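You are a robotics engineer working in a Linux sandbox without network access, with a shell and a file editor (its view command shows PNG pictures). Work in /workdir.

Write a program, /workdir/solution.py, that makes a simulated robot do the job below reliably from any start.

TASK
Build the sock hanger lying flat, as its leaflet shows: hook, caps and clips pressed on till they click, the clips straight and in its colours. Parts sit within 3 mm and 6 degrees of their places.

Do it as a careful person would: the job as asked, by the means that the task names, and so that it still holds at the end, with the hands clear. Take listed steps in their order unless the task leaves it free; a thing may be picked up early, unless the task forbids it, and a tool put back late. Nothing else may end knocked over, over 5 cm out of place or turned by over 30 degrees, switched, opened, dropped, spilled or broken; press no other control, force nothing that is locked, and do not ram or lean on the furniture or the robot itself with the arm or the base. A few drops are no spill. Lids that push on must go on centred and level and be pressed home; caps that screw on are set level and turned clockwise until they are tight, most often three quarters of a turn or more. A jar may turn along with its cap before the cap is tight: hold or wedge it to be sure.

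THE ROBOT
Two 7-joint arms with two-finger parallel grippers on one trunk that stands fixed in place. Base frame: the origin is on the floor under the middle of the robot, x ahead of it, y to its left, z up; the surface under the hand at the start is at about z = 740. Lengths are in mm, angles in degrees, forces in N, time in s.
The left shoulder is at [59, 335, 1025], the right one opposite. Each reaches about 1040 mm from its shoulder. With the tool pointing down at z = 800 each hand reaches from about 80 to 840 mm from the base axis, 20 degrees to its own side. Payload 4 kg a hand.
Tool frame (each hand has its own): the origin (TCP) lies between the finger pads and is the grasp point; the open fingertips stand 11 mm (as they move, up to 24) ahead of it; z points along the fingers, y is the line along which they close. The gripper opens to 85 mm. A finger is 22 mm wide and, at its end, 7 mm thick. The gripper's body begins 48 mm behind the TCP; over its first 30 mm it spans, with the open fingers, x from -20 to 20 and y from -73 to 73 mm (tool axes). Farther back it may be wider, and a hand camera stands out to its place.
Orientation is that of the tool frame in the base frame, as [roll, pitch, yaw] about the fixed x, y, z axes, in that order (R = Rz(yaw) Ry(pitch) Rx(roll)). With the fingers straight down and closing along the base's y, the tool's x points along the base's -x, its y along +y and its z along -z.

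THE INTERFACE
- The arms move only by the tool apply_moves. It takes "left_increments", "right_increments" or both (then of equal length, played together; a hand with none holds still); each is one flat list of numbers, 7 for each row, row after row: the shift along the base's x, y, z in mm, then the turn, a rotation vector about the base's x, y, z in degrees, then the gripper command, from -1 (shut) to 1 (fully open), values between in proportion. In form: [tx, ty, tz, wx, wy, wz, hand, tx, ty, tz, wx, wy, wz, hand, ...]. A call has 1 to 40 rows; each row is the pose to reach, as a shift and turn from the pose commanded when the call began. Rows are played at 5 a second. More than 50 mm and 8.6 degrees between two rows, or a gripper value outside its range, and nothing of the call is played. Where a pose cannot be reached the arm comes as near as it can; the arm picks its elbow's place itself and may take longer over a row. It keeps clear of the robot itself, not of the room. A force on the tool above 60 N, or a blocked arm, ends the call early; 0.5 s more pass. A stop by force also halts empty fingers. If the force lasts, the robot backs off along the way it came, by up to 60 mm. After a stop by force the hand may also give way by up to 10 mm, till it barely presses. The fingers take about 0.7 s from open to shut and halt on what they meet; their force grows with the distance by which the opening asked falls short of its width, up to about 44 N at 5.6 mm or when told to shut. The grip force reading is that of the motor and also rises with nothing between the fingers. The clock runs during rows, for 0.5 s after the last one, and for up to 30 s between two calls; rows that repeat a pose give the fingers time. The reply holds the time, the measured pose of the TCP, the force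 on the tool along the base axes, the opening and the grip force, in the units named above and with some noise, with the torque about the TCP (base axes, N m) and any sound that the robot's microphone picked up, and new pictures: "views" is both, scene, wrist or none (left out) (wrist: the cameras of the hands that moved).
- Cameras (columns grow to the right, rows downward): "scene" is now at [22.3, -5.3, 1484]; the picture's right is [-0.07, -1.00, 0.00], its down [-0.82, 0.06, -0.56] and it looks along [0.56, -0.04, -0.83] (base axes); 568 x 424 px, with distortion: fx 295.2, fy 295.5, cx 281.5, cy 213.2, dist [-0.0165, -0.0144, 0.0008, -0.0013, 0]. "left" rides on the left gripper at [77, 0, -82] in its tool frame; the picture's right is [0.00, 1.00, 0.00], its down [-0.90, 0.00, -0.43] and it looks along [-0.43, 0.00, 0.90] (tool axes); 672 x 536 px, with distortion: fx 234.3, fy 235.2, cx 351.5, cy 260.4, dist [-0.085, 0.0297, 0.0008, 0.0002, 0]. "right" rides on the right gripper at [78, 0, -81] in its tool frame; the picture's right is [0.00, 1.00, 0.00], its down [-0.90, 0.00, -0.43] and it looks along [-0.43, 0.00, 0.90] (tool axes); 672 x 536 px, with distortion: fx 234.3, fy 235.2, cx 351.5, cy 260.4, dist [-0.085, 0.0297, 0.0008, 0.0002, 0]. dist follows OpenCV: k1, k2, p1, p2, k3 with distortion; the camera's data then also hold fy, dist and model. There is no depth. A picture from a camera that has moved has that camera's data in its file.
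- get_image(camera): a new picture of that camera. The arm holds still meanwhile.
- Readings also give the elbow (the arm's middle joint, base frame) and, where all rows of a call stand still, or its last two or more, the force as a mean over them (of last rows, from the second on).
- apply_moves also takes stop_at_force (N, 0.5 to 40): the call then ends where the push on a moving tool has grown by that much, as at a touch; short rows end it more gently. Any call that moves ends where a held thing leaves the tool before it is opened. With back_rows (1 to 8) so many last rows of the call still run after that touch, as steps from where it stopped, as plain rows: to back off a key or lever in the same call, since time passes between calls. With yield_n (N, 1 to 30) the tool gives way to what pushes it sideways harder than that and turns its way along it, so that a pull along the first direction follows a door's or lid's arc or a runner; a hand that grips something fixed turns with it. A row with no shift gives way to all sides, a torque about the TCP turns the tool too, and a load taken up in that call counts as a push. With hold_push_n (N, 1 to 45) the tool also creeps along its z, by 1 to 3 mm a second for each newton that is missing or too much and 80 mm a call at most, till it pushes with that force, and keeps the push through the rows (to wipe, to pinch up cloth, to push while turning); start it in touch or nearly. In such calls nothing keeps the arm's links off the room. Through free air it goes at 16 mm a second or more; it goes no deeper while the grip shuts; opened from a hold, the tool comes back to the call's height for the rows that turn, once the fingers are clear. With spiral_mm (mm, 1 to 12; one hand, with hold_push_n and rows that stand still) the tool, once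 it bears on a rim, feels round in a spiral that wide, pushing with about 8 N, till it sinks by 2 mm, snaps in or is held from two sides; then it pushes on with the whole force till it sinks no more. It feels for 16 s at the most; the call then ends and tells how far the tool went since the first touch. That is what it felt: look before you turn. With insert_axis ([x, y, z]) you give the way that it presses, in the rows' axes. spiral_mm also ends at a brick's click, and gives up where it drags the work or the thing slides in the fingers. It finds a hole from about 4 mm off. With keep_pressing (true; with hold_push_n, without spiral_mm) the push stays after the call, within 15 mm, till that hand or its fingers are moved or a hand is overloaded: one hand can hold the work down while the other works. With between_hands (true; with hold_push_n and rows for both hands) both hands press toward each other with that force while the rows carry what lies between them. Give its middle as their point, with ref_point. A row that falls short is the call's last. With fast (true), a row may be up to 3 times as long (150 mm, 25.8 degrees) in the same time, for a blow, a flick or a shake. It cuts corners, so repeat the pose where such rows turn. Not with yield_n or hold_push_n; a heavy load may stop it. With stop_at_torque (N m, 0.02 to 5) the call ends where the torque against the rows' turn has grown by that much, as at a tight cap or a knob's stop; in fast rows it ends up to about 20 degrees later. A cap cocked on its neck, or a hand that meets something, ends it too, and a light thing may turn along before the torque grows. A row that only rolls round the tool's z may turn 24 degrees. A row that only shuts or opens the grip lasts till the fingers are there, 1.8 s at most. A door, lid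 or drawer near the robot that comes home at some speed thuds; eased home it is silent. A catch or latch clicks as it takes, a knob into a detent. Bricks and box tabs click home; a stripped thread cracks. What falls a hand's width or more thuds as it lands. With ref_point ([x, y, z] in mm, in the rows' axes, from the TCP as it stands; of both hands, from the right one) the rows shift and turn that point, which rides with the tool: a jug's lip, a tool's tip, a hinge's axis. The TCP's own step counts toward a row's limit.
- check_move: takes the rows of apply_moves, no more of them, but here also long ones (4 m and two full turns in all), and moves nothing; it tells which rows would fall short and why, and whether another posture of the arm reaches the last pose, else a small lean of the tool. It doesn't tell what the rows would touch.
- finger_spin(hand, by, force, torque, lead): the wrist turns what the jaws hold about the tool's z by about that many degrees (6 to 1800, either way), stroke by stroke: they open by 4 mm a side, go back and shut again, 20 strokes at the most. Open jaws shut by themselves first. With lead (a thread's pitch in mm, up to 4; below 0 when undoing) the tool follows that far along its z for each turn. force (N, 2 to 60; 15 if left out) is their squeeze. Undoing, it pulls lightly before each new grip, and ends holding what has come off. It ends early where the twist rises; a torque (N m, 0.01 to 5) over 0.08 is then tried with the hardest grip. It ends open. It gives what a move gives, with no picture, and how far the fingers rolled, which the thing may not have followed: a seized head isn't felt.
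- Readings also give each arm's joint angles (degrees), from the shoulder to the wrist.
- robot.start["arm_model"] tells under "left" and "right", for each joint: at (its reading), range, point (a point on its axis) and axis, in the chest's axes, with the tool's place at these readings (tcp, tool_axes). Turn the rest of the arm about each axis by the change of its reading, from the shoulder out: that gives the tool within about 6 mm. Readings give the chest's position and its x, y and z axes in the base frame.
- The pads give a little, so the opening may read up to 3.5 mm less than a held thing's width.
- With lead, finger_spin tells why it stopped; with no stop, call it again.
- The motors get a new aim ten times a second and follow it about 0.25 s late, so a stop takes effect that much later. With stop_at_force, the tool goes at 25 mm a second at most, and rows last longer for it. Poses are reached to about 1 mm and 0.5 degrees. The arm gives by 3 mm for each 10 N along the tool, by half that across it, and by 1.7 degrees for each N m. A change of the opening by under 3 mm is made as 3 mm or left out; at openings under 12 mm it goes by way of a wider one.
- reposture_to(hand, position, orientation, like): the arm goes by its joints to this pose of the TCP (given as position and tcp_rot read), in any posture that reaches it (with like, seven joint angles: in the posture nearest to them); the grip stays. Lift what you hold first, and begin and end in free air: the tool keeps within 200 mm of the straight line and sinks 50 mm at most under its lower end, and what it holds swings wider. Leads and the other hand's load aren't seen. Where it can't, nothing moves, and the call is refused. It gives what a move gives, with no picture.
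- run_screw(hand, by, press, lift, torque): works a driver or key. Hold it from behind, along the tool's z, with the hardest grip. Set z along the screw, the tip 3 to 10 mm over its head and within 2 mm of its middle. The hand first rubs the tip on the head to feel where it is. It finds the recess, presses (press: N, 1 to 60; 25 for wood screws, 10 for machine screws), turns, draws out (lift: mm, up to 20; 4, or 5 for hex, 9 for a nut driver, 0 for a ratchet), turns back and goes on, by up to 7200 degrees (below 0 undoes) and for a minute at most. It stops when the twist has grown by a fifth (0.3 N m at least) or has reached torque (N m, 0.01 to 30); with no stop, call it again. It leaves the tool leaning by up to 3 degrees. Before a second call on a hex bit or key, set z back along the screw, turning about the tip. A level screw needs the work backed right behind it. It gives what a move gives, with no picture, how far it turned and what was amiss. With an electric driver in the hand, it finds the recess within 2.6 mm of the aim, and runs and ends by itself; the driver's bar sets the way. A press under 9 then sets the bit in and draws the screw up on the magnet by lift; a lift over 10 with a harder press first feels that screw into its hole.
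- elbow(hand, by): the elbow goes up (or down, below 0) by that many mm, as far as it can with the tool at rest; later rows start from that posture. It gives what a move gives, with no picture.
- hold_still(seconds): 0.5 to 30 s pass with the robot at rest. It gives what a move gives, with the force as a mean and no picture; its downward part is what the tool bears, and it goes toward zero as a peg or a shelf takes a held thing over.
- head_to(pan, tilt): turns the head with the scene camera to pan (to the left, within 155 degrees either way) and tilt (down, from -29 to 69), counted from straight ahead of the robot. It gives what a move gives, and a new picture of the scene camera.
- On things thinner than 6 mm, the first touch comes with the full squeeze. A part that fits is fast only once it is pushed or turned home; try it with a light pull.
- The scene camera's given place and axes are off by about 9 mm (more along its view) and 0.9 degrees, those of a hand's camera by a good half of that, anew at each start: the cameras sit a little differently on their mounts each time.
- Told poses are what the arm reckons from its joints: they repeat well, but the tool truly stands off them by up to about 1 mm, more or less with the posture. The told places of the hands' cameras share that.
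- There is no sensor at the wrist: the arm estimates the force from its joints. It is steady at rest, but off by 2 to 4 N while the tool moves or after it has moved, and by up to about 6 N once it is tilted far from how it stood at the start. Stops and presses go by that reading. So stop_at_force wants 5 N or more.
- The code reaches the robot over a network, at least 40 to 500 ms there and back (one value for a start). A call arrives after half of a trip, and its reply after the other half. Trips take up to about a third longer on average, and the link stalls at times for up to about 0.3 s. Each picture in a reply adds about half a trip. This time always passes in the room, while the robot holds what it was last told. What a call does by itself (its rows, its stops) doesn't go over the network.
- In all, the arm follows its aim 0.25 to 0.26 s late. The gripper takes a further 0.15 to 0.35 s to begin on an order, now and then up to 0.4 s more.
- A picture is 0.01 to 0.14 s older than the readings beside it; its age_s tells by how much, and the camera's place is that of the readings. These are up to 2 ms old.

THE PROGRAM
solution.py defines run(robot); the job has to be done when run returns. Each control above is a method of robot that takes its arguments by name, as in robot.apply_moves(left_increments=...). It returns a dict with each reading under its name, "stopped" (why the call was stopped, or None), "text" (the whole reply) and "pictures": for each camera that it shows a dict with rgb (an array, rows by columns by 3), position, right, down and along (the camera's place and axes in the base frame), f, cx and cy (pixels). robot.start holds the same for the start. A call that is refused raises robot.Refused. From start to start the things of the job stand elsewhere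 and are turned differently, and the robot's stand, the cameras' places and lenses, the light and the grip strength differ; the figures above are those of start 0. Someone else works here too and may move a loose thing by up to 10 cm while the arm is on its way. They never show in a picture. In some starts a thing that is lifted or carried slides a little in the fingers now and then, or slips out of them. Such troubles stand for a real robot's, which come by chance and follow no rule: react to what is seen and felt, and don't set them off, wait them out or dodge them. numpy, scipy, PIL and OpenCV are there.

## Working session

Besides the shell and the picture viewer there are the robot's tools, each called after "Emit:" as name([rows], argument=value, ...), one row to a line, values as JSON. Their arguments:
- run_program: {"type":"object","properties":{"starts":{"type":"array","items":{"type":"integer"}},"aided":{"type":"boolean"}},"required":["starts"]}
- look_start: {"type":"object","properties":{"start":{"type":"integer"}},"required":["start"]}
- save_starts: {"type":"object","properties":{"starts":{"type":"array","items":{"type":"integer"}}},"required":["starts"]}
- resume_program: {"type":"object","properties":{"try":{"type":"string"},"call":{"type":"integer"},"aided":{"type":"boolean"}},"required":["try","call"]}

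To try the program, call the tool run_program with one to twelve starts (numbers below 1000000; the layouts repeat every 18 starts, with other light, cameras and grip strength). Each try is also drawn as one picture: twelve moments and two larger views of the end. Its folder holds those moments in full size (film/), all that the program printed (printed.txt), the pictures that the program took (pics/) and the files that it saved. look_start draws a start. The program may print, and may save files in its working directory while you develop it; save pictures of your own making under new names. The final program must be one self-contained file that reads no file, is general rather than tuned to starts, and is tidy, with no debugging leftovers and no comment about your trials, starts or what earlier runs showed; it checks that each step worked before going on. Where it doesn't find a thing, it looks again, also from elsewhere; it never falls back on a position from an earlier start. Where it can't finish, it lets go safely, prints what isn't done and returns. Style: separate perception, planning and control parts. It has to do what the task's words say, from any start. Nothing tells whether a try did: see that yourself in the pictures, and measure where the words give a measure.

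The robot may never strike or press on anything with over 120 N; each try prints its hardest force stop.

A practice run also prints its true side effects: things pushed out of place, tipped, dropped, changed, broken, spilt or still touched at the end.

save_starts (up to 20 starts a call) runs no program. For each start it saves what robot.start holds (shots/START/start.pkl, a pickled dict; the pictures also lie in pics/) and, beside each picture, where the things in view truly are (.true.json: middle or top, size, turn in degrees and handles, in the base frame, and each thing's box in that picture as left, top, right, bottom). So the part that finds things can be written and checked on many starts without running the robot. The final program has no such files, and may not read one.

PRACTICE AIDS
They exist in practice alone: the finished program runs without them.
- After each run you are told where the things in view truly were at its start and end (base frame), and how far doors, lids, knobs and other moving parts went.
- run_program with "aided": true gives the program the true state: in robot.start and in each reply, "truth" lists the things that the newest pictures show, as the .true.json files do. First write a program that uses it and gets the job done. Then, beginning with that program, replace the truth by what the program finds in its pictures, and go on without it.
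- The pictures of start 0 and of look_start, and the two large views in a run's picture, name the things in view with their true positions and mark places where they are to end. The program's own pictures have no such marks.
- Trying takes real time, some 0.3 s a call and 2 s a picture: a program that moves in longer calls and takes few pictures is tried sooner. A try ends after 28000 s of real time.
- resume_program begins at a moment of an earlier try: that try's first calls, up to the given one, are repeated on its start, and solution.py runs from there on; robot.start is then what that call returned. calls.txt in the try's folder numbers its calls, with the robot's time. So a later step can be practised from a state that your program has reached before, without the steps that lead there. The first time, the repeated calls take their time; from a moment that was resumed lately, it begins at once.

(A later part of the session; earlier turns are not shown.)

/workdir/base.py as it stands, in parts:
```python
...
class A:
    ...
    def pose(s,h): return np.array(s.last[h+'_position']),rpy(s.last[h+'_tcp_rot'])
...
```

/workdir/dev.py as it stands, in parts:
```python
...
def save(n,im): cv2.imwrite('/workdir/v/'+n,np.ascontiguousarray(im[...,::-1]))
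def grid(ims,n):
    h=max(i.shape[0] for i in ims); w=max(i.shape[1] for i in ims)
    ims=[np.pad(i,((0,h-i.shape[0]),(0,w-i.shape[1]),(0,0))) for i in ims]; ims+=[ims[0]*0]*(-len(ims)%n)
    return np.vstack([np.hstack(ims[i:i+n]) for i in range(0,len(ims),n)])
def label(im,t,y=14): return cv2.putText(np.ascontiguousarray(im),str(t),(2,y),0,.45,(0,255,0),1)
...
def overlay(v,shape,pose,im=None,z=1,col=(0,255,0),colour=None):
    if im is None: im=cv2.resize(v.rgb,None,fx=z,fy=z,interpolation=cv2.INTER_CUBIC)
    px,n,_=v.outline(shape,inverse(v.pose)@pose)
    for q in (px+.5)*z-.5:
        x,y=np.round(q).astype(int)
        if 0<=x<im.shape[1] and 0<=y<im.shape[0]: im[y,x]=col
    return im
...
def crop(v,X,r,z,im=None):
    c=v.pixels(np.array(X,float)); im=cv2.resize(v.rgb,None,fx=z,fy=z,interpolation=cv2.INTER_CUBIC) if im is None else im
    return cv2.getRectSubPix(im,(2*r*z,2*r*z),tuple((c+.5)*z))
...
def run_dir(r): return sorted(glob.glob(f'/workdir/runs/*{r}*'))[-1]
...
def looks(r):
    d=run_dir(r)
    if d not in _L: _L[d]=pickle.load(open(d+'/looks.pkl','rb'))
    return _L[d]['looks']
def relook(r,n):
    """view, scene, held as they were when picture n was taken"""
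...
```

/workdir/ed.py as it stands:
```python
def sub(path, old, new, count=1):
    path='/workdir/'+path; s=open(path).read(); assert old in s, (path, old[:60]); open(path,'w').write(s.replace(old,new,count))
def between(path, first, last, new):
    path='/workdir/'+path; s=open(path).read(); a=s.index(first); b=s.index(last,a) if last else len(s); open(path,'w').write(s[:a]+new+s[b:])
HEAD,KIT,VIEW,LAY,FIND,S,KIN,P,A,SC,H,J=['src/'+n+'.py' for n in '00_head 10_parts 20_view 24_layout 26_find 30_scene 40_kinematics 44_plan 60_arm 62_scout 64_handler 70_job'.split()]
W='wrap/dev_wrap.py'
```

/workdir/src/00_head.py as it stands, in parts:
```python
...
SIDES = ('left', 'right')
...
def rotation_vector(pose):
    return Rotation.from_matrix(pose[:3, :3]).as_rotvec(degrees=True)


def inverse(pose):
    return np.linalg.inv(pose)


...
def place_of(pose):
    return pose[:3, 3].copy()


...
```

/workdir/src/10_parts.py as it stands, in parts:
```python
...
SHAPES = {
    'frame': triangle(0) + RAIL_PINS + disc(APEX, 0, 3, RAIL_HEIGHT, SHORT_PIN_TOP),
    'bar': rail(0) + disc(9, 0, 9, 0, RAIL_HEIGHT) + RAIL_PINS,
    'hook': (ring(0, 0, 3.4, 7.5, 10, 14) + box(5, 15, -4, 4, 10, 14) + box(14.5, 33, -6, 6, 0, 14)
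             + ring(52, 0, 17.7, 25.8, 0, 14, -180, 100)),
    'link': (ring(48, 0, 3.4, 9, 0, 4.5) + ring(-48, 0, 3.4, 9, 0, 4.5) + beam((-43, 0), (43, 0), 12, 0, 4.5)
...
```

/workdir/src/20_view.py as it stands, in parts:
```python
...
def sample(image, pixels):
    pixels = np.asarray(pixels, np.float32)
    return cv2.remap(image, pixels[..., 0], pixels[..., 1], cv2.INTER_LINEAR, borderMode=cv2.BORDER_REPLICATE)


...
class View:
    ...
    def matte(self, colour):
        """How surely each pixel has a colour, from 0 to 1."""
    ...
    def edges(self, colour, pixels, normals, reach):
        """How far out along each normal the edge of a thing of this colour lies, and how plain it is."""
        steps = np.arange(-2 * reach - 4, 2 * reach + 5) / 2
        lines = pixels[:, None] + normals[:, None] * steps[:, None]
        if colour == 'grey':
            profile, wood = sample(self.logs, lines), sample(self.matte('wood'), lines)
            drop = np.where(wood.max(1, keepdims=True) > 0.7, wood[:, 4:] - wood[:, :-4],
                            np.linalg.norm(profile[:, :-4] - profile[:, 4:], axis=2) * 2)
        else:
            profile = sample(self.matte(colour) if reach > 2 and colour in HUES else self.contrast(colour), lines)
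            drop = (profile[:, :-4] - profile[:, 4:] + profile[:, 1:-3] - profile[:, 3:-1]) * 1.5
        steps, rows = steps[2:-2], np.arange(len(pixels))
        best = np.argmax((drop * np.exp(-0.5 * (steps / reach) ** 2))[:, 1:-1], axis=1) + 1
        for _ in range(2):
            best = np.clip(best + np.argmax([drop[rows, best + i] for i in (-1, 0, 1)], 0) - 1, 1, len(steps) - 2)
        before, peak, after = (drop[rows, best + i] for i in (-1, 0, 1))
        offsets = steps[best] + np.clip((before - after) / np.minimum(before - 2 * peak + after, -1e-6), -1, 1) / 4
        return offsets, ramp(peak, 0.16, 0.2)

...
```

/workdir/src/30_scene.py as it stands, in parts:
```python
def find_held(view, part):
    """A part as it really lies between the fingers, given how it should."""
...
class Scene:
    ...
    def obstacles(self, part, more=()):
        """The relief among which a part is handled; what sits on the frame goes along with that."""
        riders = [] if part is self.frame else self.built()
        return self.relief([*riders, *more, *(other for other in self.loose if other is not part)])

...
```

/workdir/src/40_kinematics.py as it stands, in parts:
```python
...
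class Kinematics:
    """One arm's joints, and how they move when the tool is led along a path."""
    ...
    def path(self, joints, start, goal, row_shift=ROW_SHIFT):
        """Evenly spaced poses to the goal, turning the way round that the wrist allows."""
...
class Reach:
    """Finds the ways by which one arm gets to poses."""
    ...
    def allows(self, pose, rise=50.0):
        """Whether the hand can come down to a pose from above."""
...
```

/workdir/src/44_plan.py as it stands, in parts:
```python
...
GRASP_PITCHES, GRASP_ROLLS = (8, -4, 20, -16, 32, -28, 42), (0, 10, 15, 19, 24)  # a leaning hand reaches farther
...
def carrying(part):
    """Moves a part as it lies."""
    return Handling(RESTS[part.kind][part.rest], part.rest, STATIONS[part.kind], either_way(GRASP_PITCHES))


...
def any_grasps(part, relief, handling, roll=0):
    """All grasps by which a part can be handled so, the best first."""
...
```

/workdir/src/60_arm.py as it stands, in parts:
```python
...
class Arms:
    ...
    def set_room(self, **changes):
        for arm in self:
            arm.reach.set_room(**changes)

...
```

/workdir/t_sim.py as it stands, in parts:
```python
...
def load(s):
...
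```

```bash
cd /workdir && ./lg 035_start64 273 345 | cut -c1-110 | sed 's/STOP es on.*/STOP/'; ./lg 035_start64 g 'calibrate'; ./sm 035_start64 719 5
```

```text
> pick G(grey link r0 [705.9 -384.5 h-0.0] s0.80 tool[703.6 -384.5 777.3 y-0.0 p12.0 r-0.0] w12.0 o28.0)
 #141 270s r 5 [703.6 -384.9 800.7 y-0.0 p12.0 r-0.1] F [1. 2. 0.] w28.4
 #142 272s r 7 [704.2 -384.9 777.2 y-0.0 p12.0 r-0.1] F [ 1. -0. -1.] w28.4 s8
 #143 274s r 1 [704.1 -384.9 777.1 y-0.0 p12.0 r-0.1] F [ 1. -0. -1.] w12.1
 #144 276s r 6 [703.8 -385.0 819.2 y-0.0 p12.0 r-0.1] F [-1. 1. 0.] w12.1
> mount <the right link>
 #145 279s r 11 [549.2 -149.9 809.2 y-0.0 p12.0 r-0.1] F [-0. 1. -2.] w12.1
 #146 picture 147_right
 held grey link r0 [551.8 -150.0 784.4 h-0.2 t3.9] s0.85 moved [ 0.8 -0.09 3.26] [ 0.08 3.9 -0.2 ]
 track frame 0.99 [640.1 35.2 h0.0] moved [0.6 0.1 0.0 h0.2]
 track bar 0.98 [543.5 36.1 h-0.1] moved [0.4 0.3 0.0 h0.1]
 > thread_link <the right link> 3
 #147 280s r 4 [584.4 -112.9 809.5 y0.4 p20.8 r0.2] F [-0. 1. -1.] w12.1
 > thread [584.6 -113.8 803.3 y0.2 p20.9 r-0.2] [584.6 -113.8 794.8 y0.2 p20.9 r-0.2] 3
 #148 282s r 2 [584.3 -114.0 802.9 y0.5 p21.2 r-0.5] F [ 2. -0. 1.] w12.1
 #149 284s r 7 [584.3 -113.4 795.3 y0.0 p20.7 r-0.3] F [ 3. -2. 1.] w12.1 s8
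 < thread True (0.0s)
 > thread [585.6 -114.8 794.8 y0.2 p20.9 r-0.2] [587.9 -114.8 784.1 y0.2 p15.9 r-0.2] 6
 #150 285s r 2 [585.9 -114.4 795.0 y0.0 p20.6 r-0.3] F [-0. 1. 2.] w12.1
 #151 287s r 9 [587.4 -115.0 791.6 y0.5 p16.7 r-0.0] F [2. 0. 3.] w12.1 s8 STOP
 #152 288s r 2 [586.1 -115.1 794.8 y0.4 p16.8 r-0.0] F [ 2. -1. -0.] w12.1
 #153 289s r 2 [585.3 -114.9 795.5 y0.1 p21.0 r-0.3] F [2. 1. 0.] w12.1
 #154 291s r 9 [586.2 -115.6 792.3 y0.1 p17.5 r-0.3] F [3. 1. 2.] w12.1 s8 STOP
 #155 292s r 2 [585.6 -115.2 795.4 y0.1 p17.7 r-0.3] F [ 1. -0. -1.] w12.1
 #156 293s r 2 [585.2 -113.8 795.4 y0.4 p21.0 r0.0] F [ 1. -1. 2.] w12.1
 #157 295s r 5 [585.0 -114.8 795.4 y0.4 p21.0 r0.0] F [2. 2. 4.] w12.1
 #158 297s r 9 [586.0 -114.5 792.2 y0.5 p17.4 r-0.2] F [2. 0. 1.] w12.1 s8 STOP
 #159 298s r 2 [585.6 -115.2 795.6 y0.2 p17.3 r-0.2] F [ 3. 1. -1.] w12.1
 #160 299s r 2 [584.9 -114.5 795.3 y0.1 p20.8 r-0.1] F [1. 1. 2.] w12.1
 #161 302s r 9 [586.4 -115.0 791.3 y0.2 p16.4 r-0.2] F [3. 2. 1.] w12.1 s8 STOP
 #162 302s r 2 [585.5 -115.1 795.5 y0.1 p16.6 r-0.1] F [ 2. 1. -1.] w12.1
 #163 304s r 2 [584.2 -114.8 794.9 y0.2 p20.7 r-0.3] F [3. 0. 0.] w12.1
 #164 306s r 9 [585.1 -115.2 792.5 y0.2 p17.8 r-0.3] F [2. 1. 1.] w12.1 s8 STOP
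 #165 307s r 2 [584.4 -115.2 795.6 y0.2 p17.9 r-0.3] F [ 0. -0. -1.] w12.1
 #166 308s r 2 [584.4 -113.1 794.9 y0.2 p20.4 r-0.4] F [-1. -0. 0.] w12.1
 #167 309s r 5 [585.6 -113.6 795.2 y0.1 p20.9 r0.0] F [2. 0. 2.] w12.1
 #168 311s r 9 [585.6 -113.8 793.0 y0.3 p18.1 r-0.1] F [1. 1. 1.] w12.1 s8 STOP
 #169 312s r 2 [585.0 -113.6 796.2 y0.3 p18.3 r-0.1] F [ 1. -0. -0.] w12.1
 < thread False (0.1s)
 < thread_link False (0.1s)
 #170 314s r 3 [585.0 -113.9 818.0 y0.3 p18.3 r-0.1] F [ 1. -0. -2.] w12.1
 #171 316s r 6 [548.1 -150.0 805.7 y0.4 p15.8 r-0.1] F [ 2. 0. -1.] w12.1
 #172 picture 173_right
 held grey link r0 [552.5 -149.8 782.1 h0.2 t0.9] s0.84 moved [0.17 0.28 0.96] [ 0.13 -0.93 -0.01]
 track frame 0.98 [639.4 35.9 h0.1] moved [-0.7 0.7 0.0 h0.1]
 track bar 0.98 [541.0 36.0 h0.2] moved [-2.5 -0.1 0.0 h0.4]
 > thread_link <the right link> 5
 #173 317s r 4 [583.4 -113.7 808.2 y0.4 p19.7 r-0.4] F [0. 1. 1.] w12.1
 > thread [583.3 -114.0 802.4 y0.4 p20.0 r-0.3] [583.3 -114.0 793.9 y0.4 p20.0 r-0.3] 5
 #174 318s r 2 [583.4 -114.1 801.7 y0.4 p19.6 r-0.4] F [ 1. -1. 0.] w12.1
 #175 320s r 7 [582.9 -113.9 794.4 y0.4 p20.1 r-0.5] F [2. 0. 0.] w12.1 s8
 < thread True (0.0s)
 > thread [585.4 -114.4 793.9 y0.4 p20.0 r-0.3] [587.7 -114.4 783.2 y0.4 p15.0 r-0.3] 10
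 #176 322s r 2 [585.4 -114.3 794.5 y0.4 p20.0 r-0.5] F [2. 0. 2.] w12.1
 #177 324s r 9 [587.2 -114.5 790.2 y0.5 p15.3 r-0.5] F [-0. 0. 1.] w12.1 s8 STOP
 #178 325s r 2 [586.6 -114.6 794.7 y0.5 p15.5 r-0.5] F [ 1. -0. 0.] w12.1
 #179 326s r 2 [585.0 -114.5 794.5 y0.1 p20.0 r-0.1] F [1. 1. 1.] w12.1
 #180 328s r 9 [585.7 -113.7 790.3 y0.5 p15.4 r-0.1] F [-0. -0. 1.] w12.1 s8 STOP
 #181 330s r 2 [586.1 -113.9 794.2 y0.5 p15.6 r-0.1] F [ 2. -1. 0.] w12.1
 #182 331s r 2 [585.4 -114.9 794.8 y-0.1 p20.4 r-0.3] F [ 3. -0. 1.] w12.1
 #183 333s r 9 [587.6 -114.2 789.9 y0.5 p15.0 r-0.1] F [ 1. 1. -0.] w12.1 s8 STOP
 #184 334s r 2 [587.3 -114.5 794.9 y0.5 p15.0 r-0.1] F [ 2. 0. -1.] w12.1
 #185 335s r 2 [585.9 -115.5 794.8 y0.4 p20.2 r-0.5] F [ 1. -0. 2.] w12.1
 #186 337s r 5 [585.5 -115.0 794.5 y0.3 p20.1 r-0.4] F [1. 0. 1.] w12.1
 #187 339s r 9 [585.9 -115.0 791.7 y0.4 p17.0 r0.1] F [2. 2. 2.] w12.1 s8 STOP
 #188 340s r 2 [585.7 -115.4 794.8 y0.5 p17.1 r-0.0] F [ 2. -0. -0.] w12.1
 #189 341s r 2 [584.8 -114.9 794.1 y0.1 p19.6 r-0.6] F [2. 1. 1.] w12.1
 #190 343s r 9 [585.5 -114.0 790.7 y0.4 p15.8 r-0.5] F [ 2. -0. 1.] w12.1 s8 STOP
 #191 344s r 2 [584.9 -114.2 794.8 y0.4 p15.8 r-0.5] F [ 0. -0. -2.] w12.1
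 #192 345s r 2 [584.2 -115.2 793.9 y0.4 p19.5 r-0.3] F [ 2. -0. -0.] w12.1
 #193 347s r 9 [585.1 -115.5 791.7 y-0.0 p16.9 r-0.2] F [0. 2. 2.] w12.1 s8 STOP
 #194 348s r 2 [584.6 -115.4 794.2 y-0.0 p16.9 r-0.2] F [ 1. 1. -0.] w12.1
 #195 350s r 2 [584.0 -114.1 794.3 y0.6 p19.9 r-0.6] F [ 2. -0. 3.] w12.1
25: > calibrate
26: < calibrate ([640.2 35.1 747.5 h0.0], 0.96) (0.3s)
46: > calibrate
47: < calibrate ([639.7 34.4 748.9 h-0.0], 0.96) (0.4s)

719: !! TROUBLE the pin for the right link wasn't found -> [706 -385 752 h0]
752:grey link r0 [705 -384 h-0] [y-0 p12 r-0] w12 o28) -> <the right link>
791:black cap r0 [716 -206 h0] [y-0 p12 r-0] w16 o32) -> <the frame's right cap>
827:black cap r0 [800 -18 740 h0] [y-30 p20 r-0] w16 o32) -> <the frame's left cap>
```

```bash
cd /workdir && ./lg 035_start64 g 'held grey|picture' | grep -B1 held | grep -v '^--' | cut -c1-120; cat > t_tmp.py <<'EOF'
from dev import *
ims=[]
L=[l['n'] for l in looks('035_start64') if l['held'] and l['held'][0]=='link']
print(L)
for n in (L[1],L[2],L[7],L[-1]):
    v,sc,h=relook('035_start64',n); f=find_held(v,h)
    raw=cv2.resize(v.rgb,None,fx=3,fy=3,interpolation=cv2.INTER_CUBIC); raw=np.uint8(255*(raw/255.)**0.7)
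    im=overlay(v,SHAPES['link'],h.pose,raw.copy(),3,(255,255,255)); overlay(v,SHAPES['link'],f.pose,im,3,(0,255,0))
    c=int(v.lens[0,2]*3)
    ims+= [label(raw[450:1300,c-120:c+120].copy(),n), im[450:1300,c-120:c+120]]
save('a.png',grid(ims,8))
EOF
python3 t_tmp.py
```

```text
257: #134 picture 135_right
258: held grey link r0 [707.8 -385.6 794.6 h-0.4 t3.3] s0.88 moved [ 1.57 -0.52 3.53] [-0.09 -3.31 -0.3 ]
280: #146 picture 147_right
281: held grey link r0 [551.8 -150.0 784.4 h-0.2 t3.9] s0.85 moved [ 0.8 -0.09 3.26] [ 0.08 3.9 -0.2 ]
315: #172 picture 173_right
316: held grey link r0 [552.5 -149.8 782.1 h0.2 t0.9] s0.84 moved [0.17 0.28 0.96] [ 0.13 -0.93 -0.01]
362: #210 picture 211_right
363: held grey link r0 [551.4 -150.0 781.3 h0.7 t0.4] s0.85 moved [-0.56 -0.42 0.46] [0.01 0.18 0.4 ]
440: #276 picture 277_right
441: held grey link r0 [705.5 -384.9 792.3 h0.0 t0.3] s0.92 moved [-1.22 0.28 -1.29] [-0.01 -0.14 0.02]
505: #307 picture 308_left
506: held grey link r0 [707.0 455.4 793.5 h0.3 t3.5] s0.88 moved [1.67 0.19 2.32] [ 0.07 -3.67 0.73]
528: #319 picture 320_left
529: held grey link r0 [545.6 220.1 782.5 h-0.1 t1.2] s0.89 moved [-0.07 -0.46 1.54] [ 0. 1.27 -0.31]
568: #338 picture 339_right
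569: held grey link r0 [549.6 -149.9 784.7 h-0.0 t3.9] s0.84 moved [0.31 0.13 2.98] [ 0.15 3.94 -0.29]
603: #364 picture 365_right
604: held grey link r0 [548.1 -149.4 782.7 h0.8 t0.8] s0.86 moved [ 0.15 -0.3 1.45] [-0.12 -0.95 0.31]
650: #402 picture 403_right
651: held grey link r0 [546.7 -149.9 781.1 h0.4 t0.4] s0.87 moved [-0.14 -0.26 0.19] [0.08 0.13 0.08]
725: #465 picture 466_right
726: held grey link r0 [706.9 -383.4 794.2 h0.3 t0.8] s0.92 moved [ 0.08 0.31 -0.59] [-0.05 -0.91 0.11]
759: #481 picture 482_right
760: held grey link r0 [541.6 -151.5 782.9 h-0.2 t1.1] s0.88 moved [ 0.12 -0.38 1.83] [ 0.05 1.1 -0.2 ]
[135, 147, 173, 211, 277, 308, 320, 339, 365, 403, 466, 482]
```

View /workdir/v/a.png

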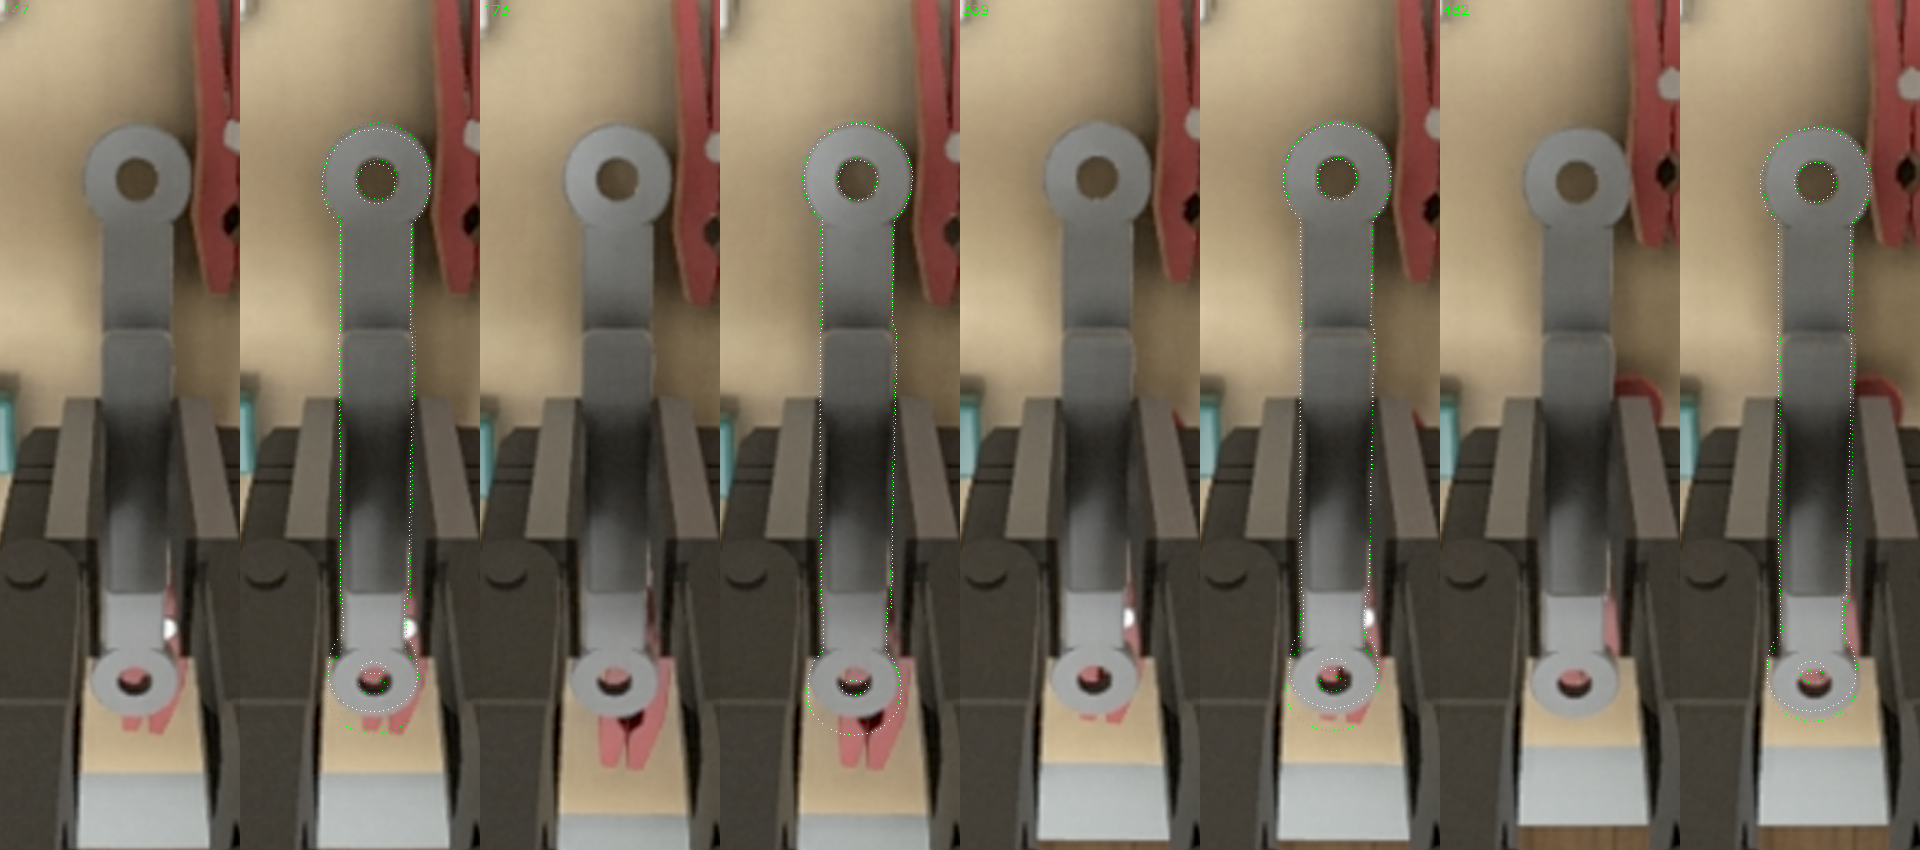

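```bash
cd /workdir && cat > t_heldlink.py <<'EOF'
from dev import *
import os
out=[]
for d in sorted(glob.glob('runs/03[3-9]_*')):
    r=d.split('/')[-1]
    if not os.path.isdir(d+'/pics') or 'start67' in r: continue
    prev=None
    for l in looks(r):
        if l['held'] and l['held'][0]=='link' and not (prev and prev['held']):
            v,sc,h=relook(r,l['n']); f=find_held(v,h); e=inverse(h.pose)@f.pose
            if h.pose[2,3]<786: out.append(f"{r[-2:]}/{l['n']} {f.score:.2f} x{e[0,3]:.1f} y{e[1,3]:.1f} z{e[2,3]:.1f} p{rotation_vector(e)[1]:.1f}")
        prev=l
print('\n'.join(out))
EOF
python3 t_heldlink.py > /tmp/a.txt
cat > /tmp/e.py <<'EOF'
import sys; sys.path.insert(0,'/workdir')
from ed import *
sub(VIEW, '''            profile, wood = sample(self.logs, lines), sample(self.matte('wood'), lines)
            drop = np.where(wood.max(1, keepdims=True) > 0.7, wood[:, 4:] - wood[:, :-4],''', '''            profile, grey = sample(self.logs, lines), sample(self.matte('grey'), lines)
            drop = np.where(grey.min(1, keepdims=True) < 0.3, grey[:, :-4] - grey[:, 4:],''')
EOF
python3 /tmp/e.py; python3 t_heldlink.py > /tmp/b.txt; paste /tmp/a.txt /tmp/b.txt; ./lg 035_start63 366 384; ./lg 035_start63 571 584;  ./lg 035_start63 g 'grey link r. \[7[0-9.]* -3'
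```

```text
51/200 0.89 x0.8 y0.2 z1.1 p0.7	51/200 0.89 x0.8 y0.2 z1.1 p0.7
51/237 0.91 x0.7 y0.1 z2.6 p1.0	51/237 0.91 x0.7 y0.1 z2.5 p0.9
52/174 0.85 x0.4 y-0.2 z2.7 p-0.1	52/174 0.84 x0.3 y-0.2 z2.1 p0.6
52/205 0.89 x0.8 y-0.7 z0.9 p0.4	52/205 0.89 x0.8 y-0.7 z0.9 p0.4
53/152 0.82 x0.1 y-0.1 z2.2 p0.6	53/152 0.86 x0.1 y-0.3 z2.8 p1.7
53/188 0.86 x0.7 y-0.5 z1.2 p-0.1	53/188 0.86 x0.8 y-0.5 z1.3 p-0.1
54/146 0.84 x-0.2 y-0.1 z1.0 p1.4	54/146 0.84 x-0.2 y-0.1 z1.0 p1.4
54/177 0.83 x0.4 y-0.2 z1.5 p-0.1	54/177 0.83 x0.4 y-0.2 z1.5 p-0.1
55/175 0.91 x0.4 y-0.1 z1.5 p1.5	55/175 0.91 x0.4 y-0.1 z1.5 p1.5
55/209 0.87 x0.6 y-0.3 z1.6 p0.5	55/209 0.87 x0.6 y-0.3 z1.6 p0.5
56/140 0.85 x1.1 y0.6 z0.4 p1.1	56/140 0.85 x1.1 y0.6 z0.4 p1.1
56/171 0.90 x0.5 y-0.1 z1.9 p1.0	56/171 0.90 x0.5 y-0.1 z1.9 p1.0
57/136 0.88 x0.5 y-0.5 z1.9 p1.8	57/136 0.88 x0.5 y-0.5 z1.9 p1.8
57/170 0.84 x0.7 y-0.2 z1.4 p0.9	57/170 0.84 x0.7 y-0.2 z1.4 p0.9
58/134 0.87 x0.0 y0.7 z1.5 p1.0	58/134 0.87 x0.0 y0.7 z1.5 p1.0
58/169 0.89 x0.7 y0.3 z1.3 p0.3	58/169 0.89 x0.6 y0.3 z1.3 p0.3
59/134 0.89 x0.0 y-0.4 z1.7 p0.2	59/134 0.89 x0.0 y-0.4 z1.7 p0.2
59/215 0.88 x0.9 y-0.1 z1.9 p1.0	59/215 0.87 x0.9 y-0.1 z1.8 p0.9
60/181 0.87 x1.1 y-0.3 z2.6 p0.7	60/181 0.87 x1.1 y-0.3 z2.6 p0.7
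60/216 0.86 x0.5 y0.3 z1.2 p0.6	60/216 0.86 x0.5 y0.3 z1.2 p0.7
61/158 0.86 x0.4 y-0.1 z2.5 p0.0	61/158 0.87 x0.3 y-0.2 z2.1 p0.4
61/190 0.89 x0.3 y0.1 z1.3 p2.4	61/190 0.88 x0.3 y0.1 z1.2 p2.3
62/169 0.86 x0.8 y0.1 z0.3 p1.0	62/169 0.86 x0.8 y0.1 z0.3 p1.0
62/202 0.90 x0.2 y-0.3 z1.5 p0.5	62/202 0.90 x0.2 y-0.3 z1.5 p0.5
63/190 0.87 x1.1 y-0.2 z1.9 p-0.1	63/190 0.87 x1.1 y-0.1 z2.1 p-0.2
63/304 0.86 x0.7 y0.5 z1.8 p2.5	63/304 0.86 x0.7 y0.5 z1.8 p2.5
64/147 0.85 x0.8 y-0.1 z3.3 p3.9	64/147 0.87 x0.8 y-0.1 z1.8 p0.3
64/320 0.89 x-0.1 y-0.5 z1.5 p1.3	64/320 0.88 x-0.0 y-0.5 z1.7 p0.9
64/339 0.84 x0.3 y0.1 z3.0 p3.9	64/339 0.86 x0.3 y0.1 z1.8 p0.8
64/482 0.88 x0.1 y-0.4 z1.8 p1.1	64/482 0.89 x0.1 y-0.4 z1.5 p1.2
65/119 0.80 x0.8 y0.2 z3.5 p0.6	65/119 0.81 x0.6 y0.3 z3.0 p0.6
65/154 0.83 x0.9 y0.2 z2.1 p4.5	65/154 0.83 x0.9 y0.2 z2.1 p4.5
66/195 0.84 x0.6 y-0.3 z1.6 p0.8	66/195 0.84 x0.6 y-0.3 z2.1 p0.1
66/226 0.89 x0.3 y-0.5 z1.8 p0.6	66/226 0.89 x0.3 y-0.5 z1.8 p0.6
68/168 0.90 x0.4 y-0.3 z1.1 p0.8	68/168 0.90 x0.4 y-0.3 z1.1 p0.8
68/199 0.86 x1.0 y-0.2 z1.0 p-0.1	68/199 0.81 x1.0 y-0.3 z1.0 p-0.1
 #197 387s l 5 [540.0 183.6 813.4 y-0.1 p12.0 r-0.1] F [0. 2. 0.] w21.1
 #198 389s l 1 [539.9 183.5 812.5 y-0.1 p12.0 r-0.1] F [2. 1. 1.] w85.0
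 #199 picture 200_left
 track frame 0.97 [591.2 33.4 747.7 h-0.1] moved [-0.1 -0.2 0.0 h0.0]
 seat the left link [-0.1 -0.2 0.0 h0.2]
 > fill <the left link> grey link r0 [543.7 183.8 757.7 h-0.2] s0.73
> search ([ 744.51 -340.67 743.74]) <function Builder.search.<locals>.<lambda> at 0x7f49dc9f2f20>
 #200 392s l 11 [250.1 400.3 998.8 y0.3 p0.1 r-0.1] F [2. 2. 2.] w85.0
 #201 396s r 13 [744.8 -340.6 864.0 y-0.2 p12.0 r0.1] F [1. 2. 1.] w85.0
 #202 picture 203_right
 observe view203 [ 744.51 -340.67 743.74] 170 (1.1s)
 fresh grey link r0 [740.0 -339.5 738.7 h89.9] s0.70 moved [-4.5 1.18 0. ]
 #203 401s r 13 [249.2 -399.8 1000.2 y0.2 p0.3 r0.3] F [1. 2. 0.] w85.0
 #204 404s l 11 [440.1 34.6 868.5 y-0.1 p12.0 r0.2] F [-0. 4. 1.] w85.0
 #205 picture 206_left
 observe view206 [440.4 35.37 747.74] 170 (1.0s)
> search ([ 744.91 -340.37 743.74]) <function Builder.search.<locals>.<lambda> at 0x7f49dcaa25c0>
 #282 574s r 7 [750.2 -345.1 889.4 y-39.8 p12.2 r-0.1] F [ 1. -0. -0.] w85.0
 #283 picture 284_right
 observe view284 [ 744.91 -340.37 743.74] 170 (1.1s)
 fresh grey link r0 [742.2 -340.5 743.4 h96.2 t10.8] s0.66 moved [-2.72 -0.18 4.66]
 < next_plan Plan(right G(grey link r0 [742.2 -340.5 743.4 h96.2 t10.8] s0.66 tool[743.2 -339.2 775.2 y-83.8 p8.0 r-0.0] w14.2 o40.2) -> [668.3 -132.8 747.7 h30.0]) (0.2s
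< search True (1.4s)
< next_plan Plan(right G(grey link r0 [742.2 -340.5 743.4 h96.2 t10.8] s0.66 tool[743.2 -339.2 775.2 y-83.8 p8.0 r-0.0] w14.2 o40.2) -> [668.3 -132.8 747.7 h30.0]) (0.2s)
> pick G(grey link r0 [742.2 -340.5 743.4 h96.2 t10.8] s0.66 tool[743.2 -339.2 775.2 y-83.8 p8.0 r-0.0] w14.2 o40.2)
 #284 577s r 2 [749.9 -345.3 888.4 y-39.9 p12.2 r-0.1] F [ 1. -0. 0.] w41.0
 #285 579s r reposture_to [750.0 -345.7 888.5 y-39.8 p12.0 r-0.1] F [0. 0. 0.] w41.0
 #286 582s r 10 [743.7 -339.0 798.3 y-84.0 p8.3 r-0.1] F [ 0. -1. 0.] w41.0
188: new grey link r0 [744.5 -340.7 738.7 h93.4] s0.70
378: fresh grey link r0 [740.0 -339.5 738.7 h89.9] s0.70 moved [-4.5 1.18 0. ]
470:< next_plan Plan(right G(grey link r0 [741.8 -340.2 743.4 h96.6 t10.8] s0.63 tool[742.8 -338.9 775.2 y-83.4 p8.0 r-0.0] w14.2 o40.2) -> [668.3 -132.8 747.7 h30.0]) (0
471:> look_at grey link r0 [741.8 -340.2 743.4 h96.6 t10.8] s0.63 -83.40
475: fresh grey link r0 [745.0 -340.3 738.7 h93.2] s0.81 moved [ 3.11 -0.08 -4.66]
481: fresh grey link r0 [739.7 -340.4 738.7 h89.1] s0.64 moved [-5.27 -0.11 0. ]
559: < next_plan Plan(right G(grey link r0 [741.3 -340.7 743.4 h96.7 t10.8] s0.40 tool[742.3 -339.3 775.2 y-83.3 p8.0 r-0.0] w14.2 o40.2) -> [668.3 -132.8 747.7 h30.0]) (
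562:< next_plan Plan(right G(grey link r0 [741.3 -340.7 743.4 h96.7 t10.8] s0.40 tool[742.3 -339.3 775.2 y-83.3 p8.0 r-0.0] w14.2 o40.2) -> [668.3 -132.8 747.7 h30.0]) (0
563:> look_at grey link r0 [741.3 -340.7 743.4 h96.7 t10.8] s0.40 -83.35
569: fresh grey link r0 [744.9 -340.4 738.7 h93.3] s0.79 moved [ 3.66 0.3 -4.71]
575: fresh grey link r0 [742.2 -340.5 743.4 h96.2 t10.8] s0.66 moved [-2.72 -0.18 4.66]
577: < next_plan Plan(right G(grey link r0 [742.2 -340.5 743.4 h96.2 t10.8] s0.66 tool[743.2 -339.2 775.2 y-83.8 p8.0 r-0.0] w14.2 o40.2) -> [668.3 -132.8 747.7 h30.0]) (
580:< next_plan Plan(right G(grey link r0 [742.2 -340.5 743.4 h96.2 t10.8] s0.66 tool[743.2 -339.2 775.2 y-83.8 p8.0 r-0.0] w14.2 o40.2) -> [668.3 -132.8 747.7 h30.0]) (0
581:> pick G(grey link r0 [742.2 -340.5 743.4 h96.2 t10.8] s0.66 tool[743.2 -339.2 775.2 y-83.8 p8.0 r-0.0] w14.2 o40.2)
```

```bash
cd /workdir && sed -n 1,14p t_sim.py; cat > t_tmp.py <<'EOF'
from dev import *
r='035_start63'
v,sc,h=relook(r,206)
st=pickle.load(open(run_dir(r)+'/looks.pkl','rb'))['start']
reaches={s:Reach(Kinematics(st,s),s) for s in SIDES}
for s,o in itertools.permutations(SIDES): reaches[s].set_room(middle=sc.board[1,3],half_width=610,leaflet=sc.leaflet,leaflet_width=440,other_hand=place_of(reaches[o].parking)+[30,0,0])
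p=[q for q in sc.loose if q.kind=='link'][0]; print(p.pose, sc.board)
rel=sc.obstacles(p)
for roll in GRASP_ROLLS:
    g=any_grasps(p,rel,carrying(p),roll); print(roll,len(g),sum(reaches['right'].allows(x.tool) for x in g))
ims=[]
for n in [l['n'] for l in looks(r) if l['n'] in (203,284) or 236<l['n']<246]:
    v,sc,h=relook(r,n); ims.append(label(crop(v,[740,-340,750],100,3),n))
save('a.png',grid(ims,3))
EOF
python3 t_tmp.py
```

```text
from dev import *
def ps(pose): return f'[{pose[0,3]:.0f} {pose[1,3]:.0f} {pose[2,3]:.1f} h{heading(pose):.0f}]'
def ts(pose):
    y = heading(pose @ DOWN); r = rotation_vector(turn(z=-y) @ pose @ DOWN)
    return f'[{pose[0,3]:.0f} {pose[1,3]:.0f} {pose[2,3]:.1f} y{y:.0f} p{-r[1]:.0f} r{r[0]:.0f}]'
def load(s):
    parts,st=pickle.load(open(f'data/scene{s}.pkl','rb')); B,rim,L=LAY[s]
    sc=Scene(B,rim,parts[0][2]); sc.leaflet=L
    sc.steps=building_steps('red yellow blue blue yellow red'.split(),'blue red yellow yellow red blue'.split())
    sc.loose+=[Part(*p) for p in parts[1:]]
    for p in sc.loose:
        if p.kind=='link' and p.rest==2: p.pose=turned_about(p.pose,p.middle,180*UP)@turn(x=222); p.rest=1
        if len(sys.argv)>2 and p.kind in ('link','hook','clip'): r=len(RESTS[p.kind])-1; p.pose,p.rest=sc.relief([]).settle(p.kind,r,*p.middle[:2],p.yaw),r
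    R={side:Reach(Kinematics(st,side),side) for side in SIDES}
[[   0.     -1.      0.    740.01]
 [   1.      0.      0.   -339.49]
 [   0.      0.      1.    738.74]
 [   0.      0.      0.      1.  ]] [[  1.     0.     0.   560.4 ]
 [ -0.     1.     0.    35.3 ]
 [  0.     0.     1.   747.74]
 [  0.     0.     0.     1.  ]]
0 0 0
10 468 0
15 504 0
19 504 0
24 216 0
```

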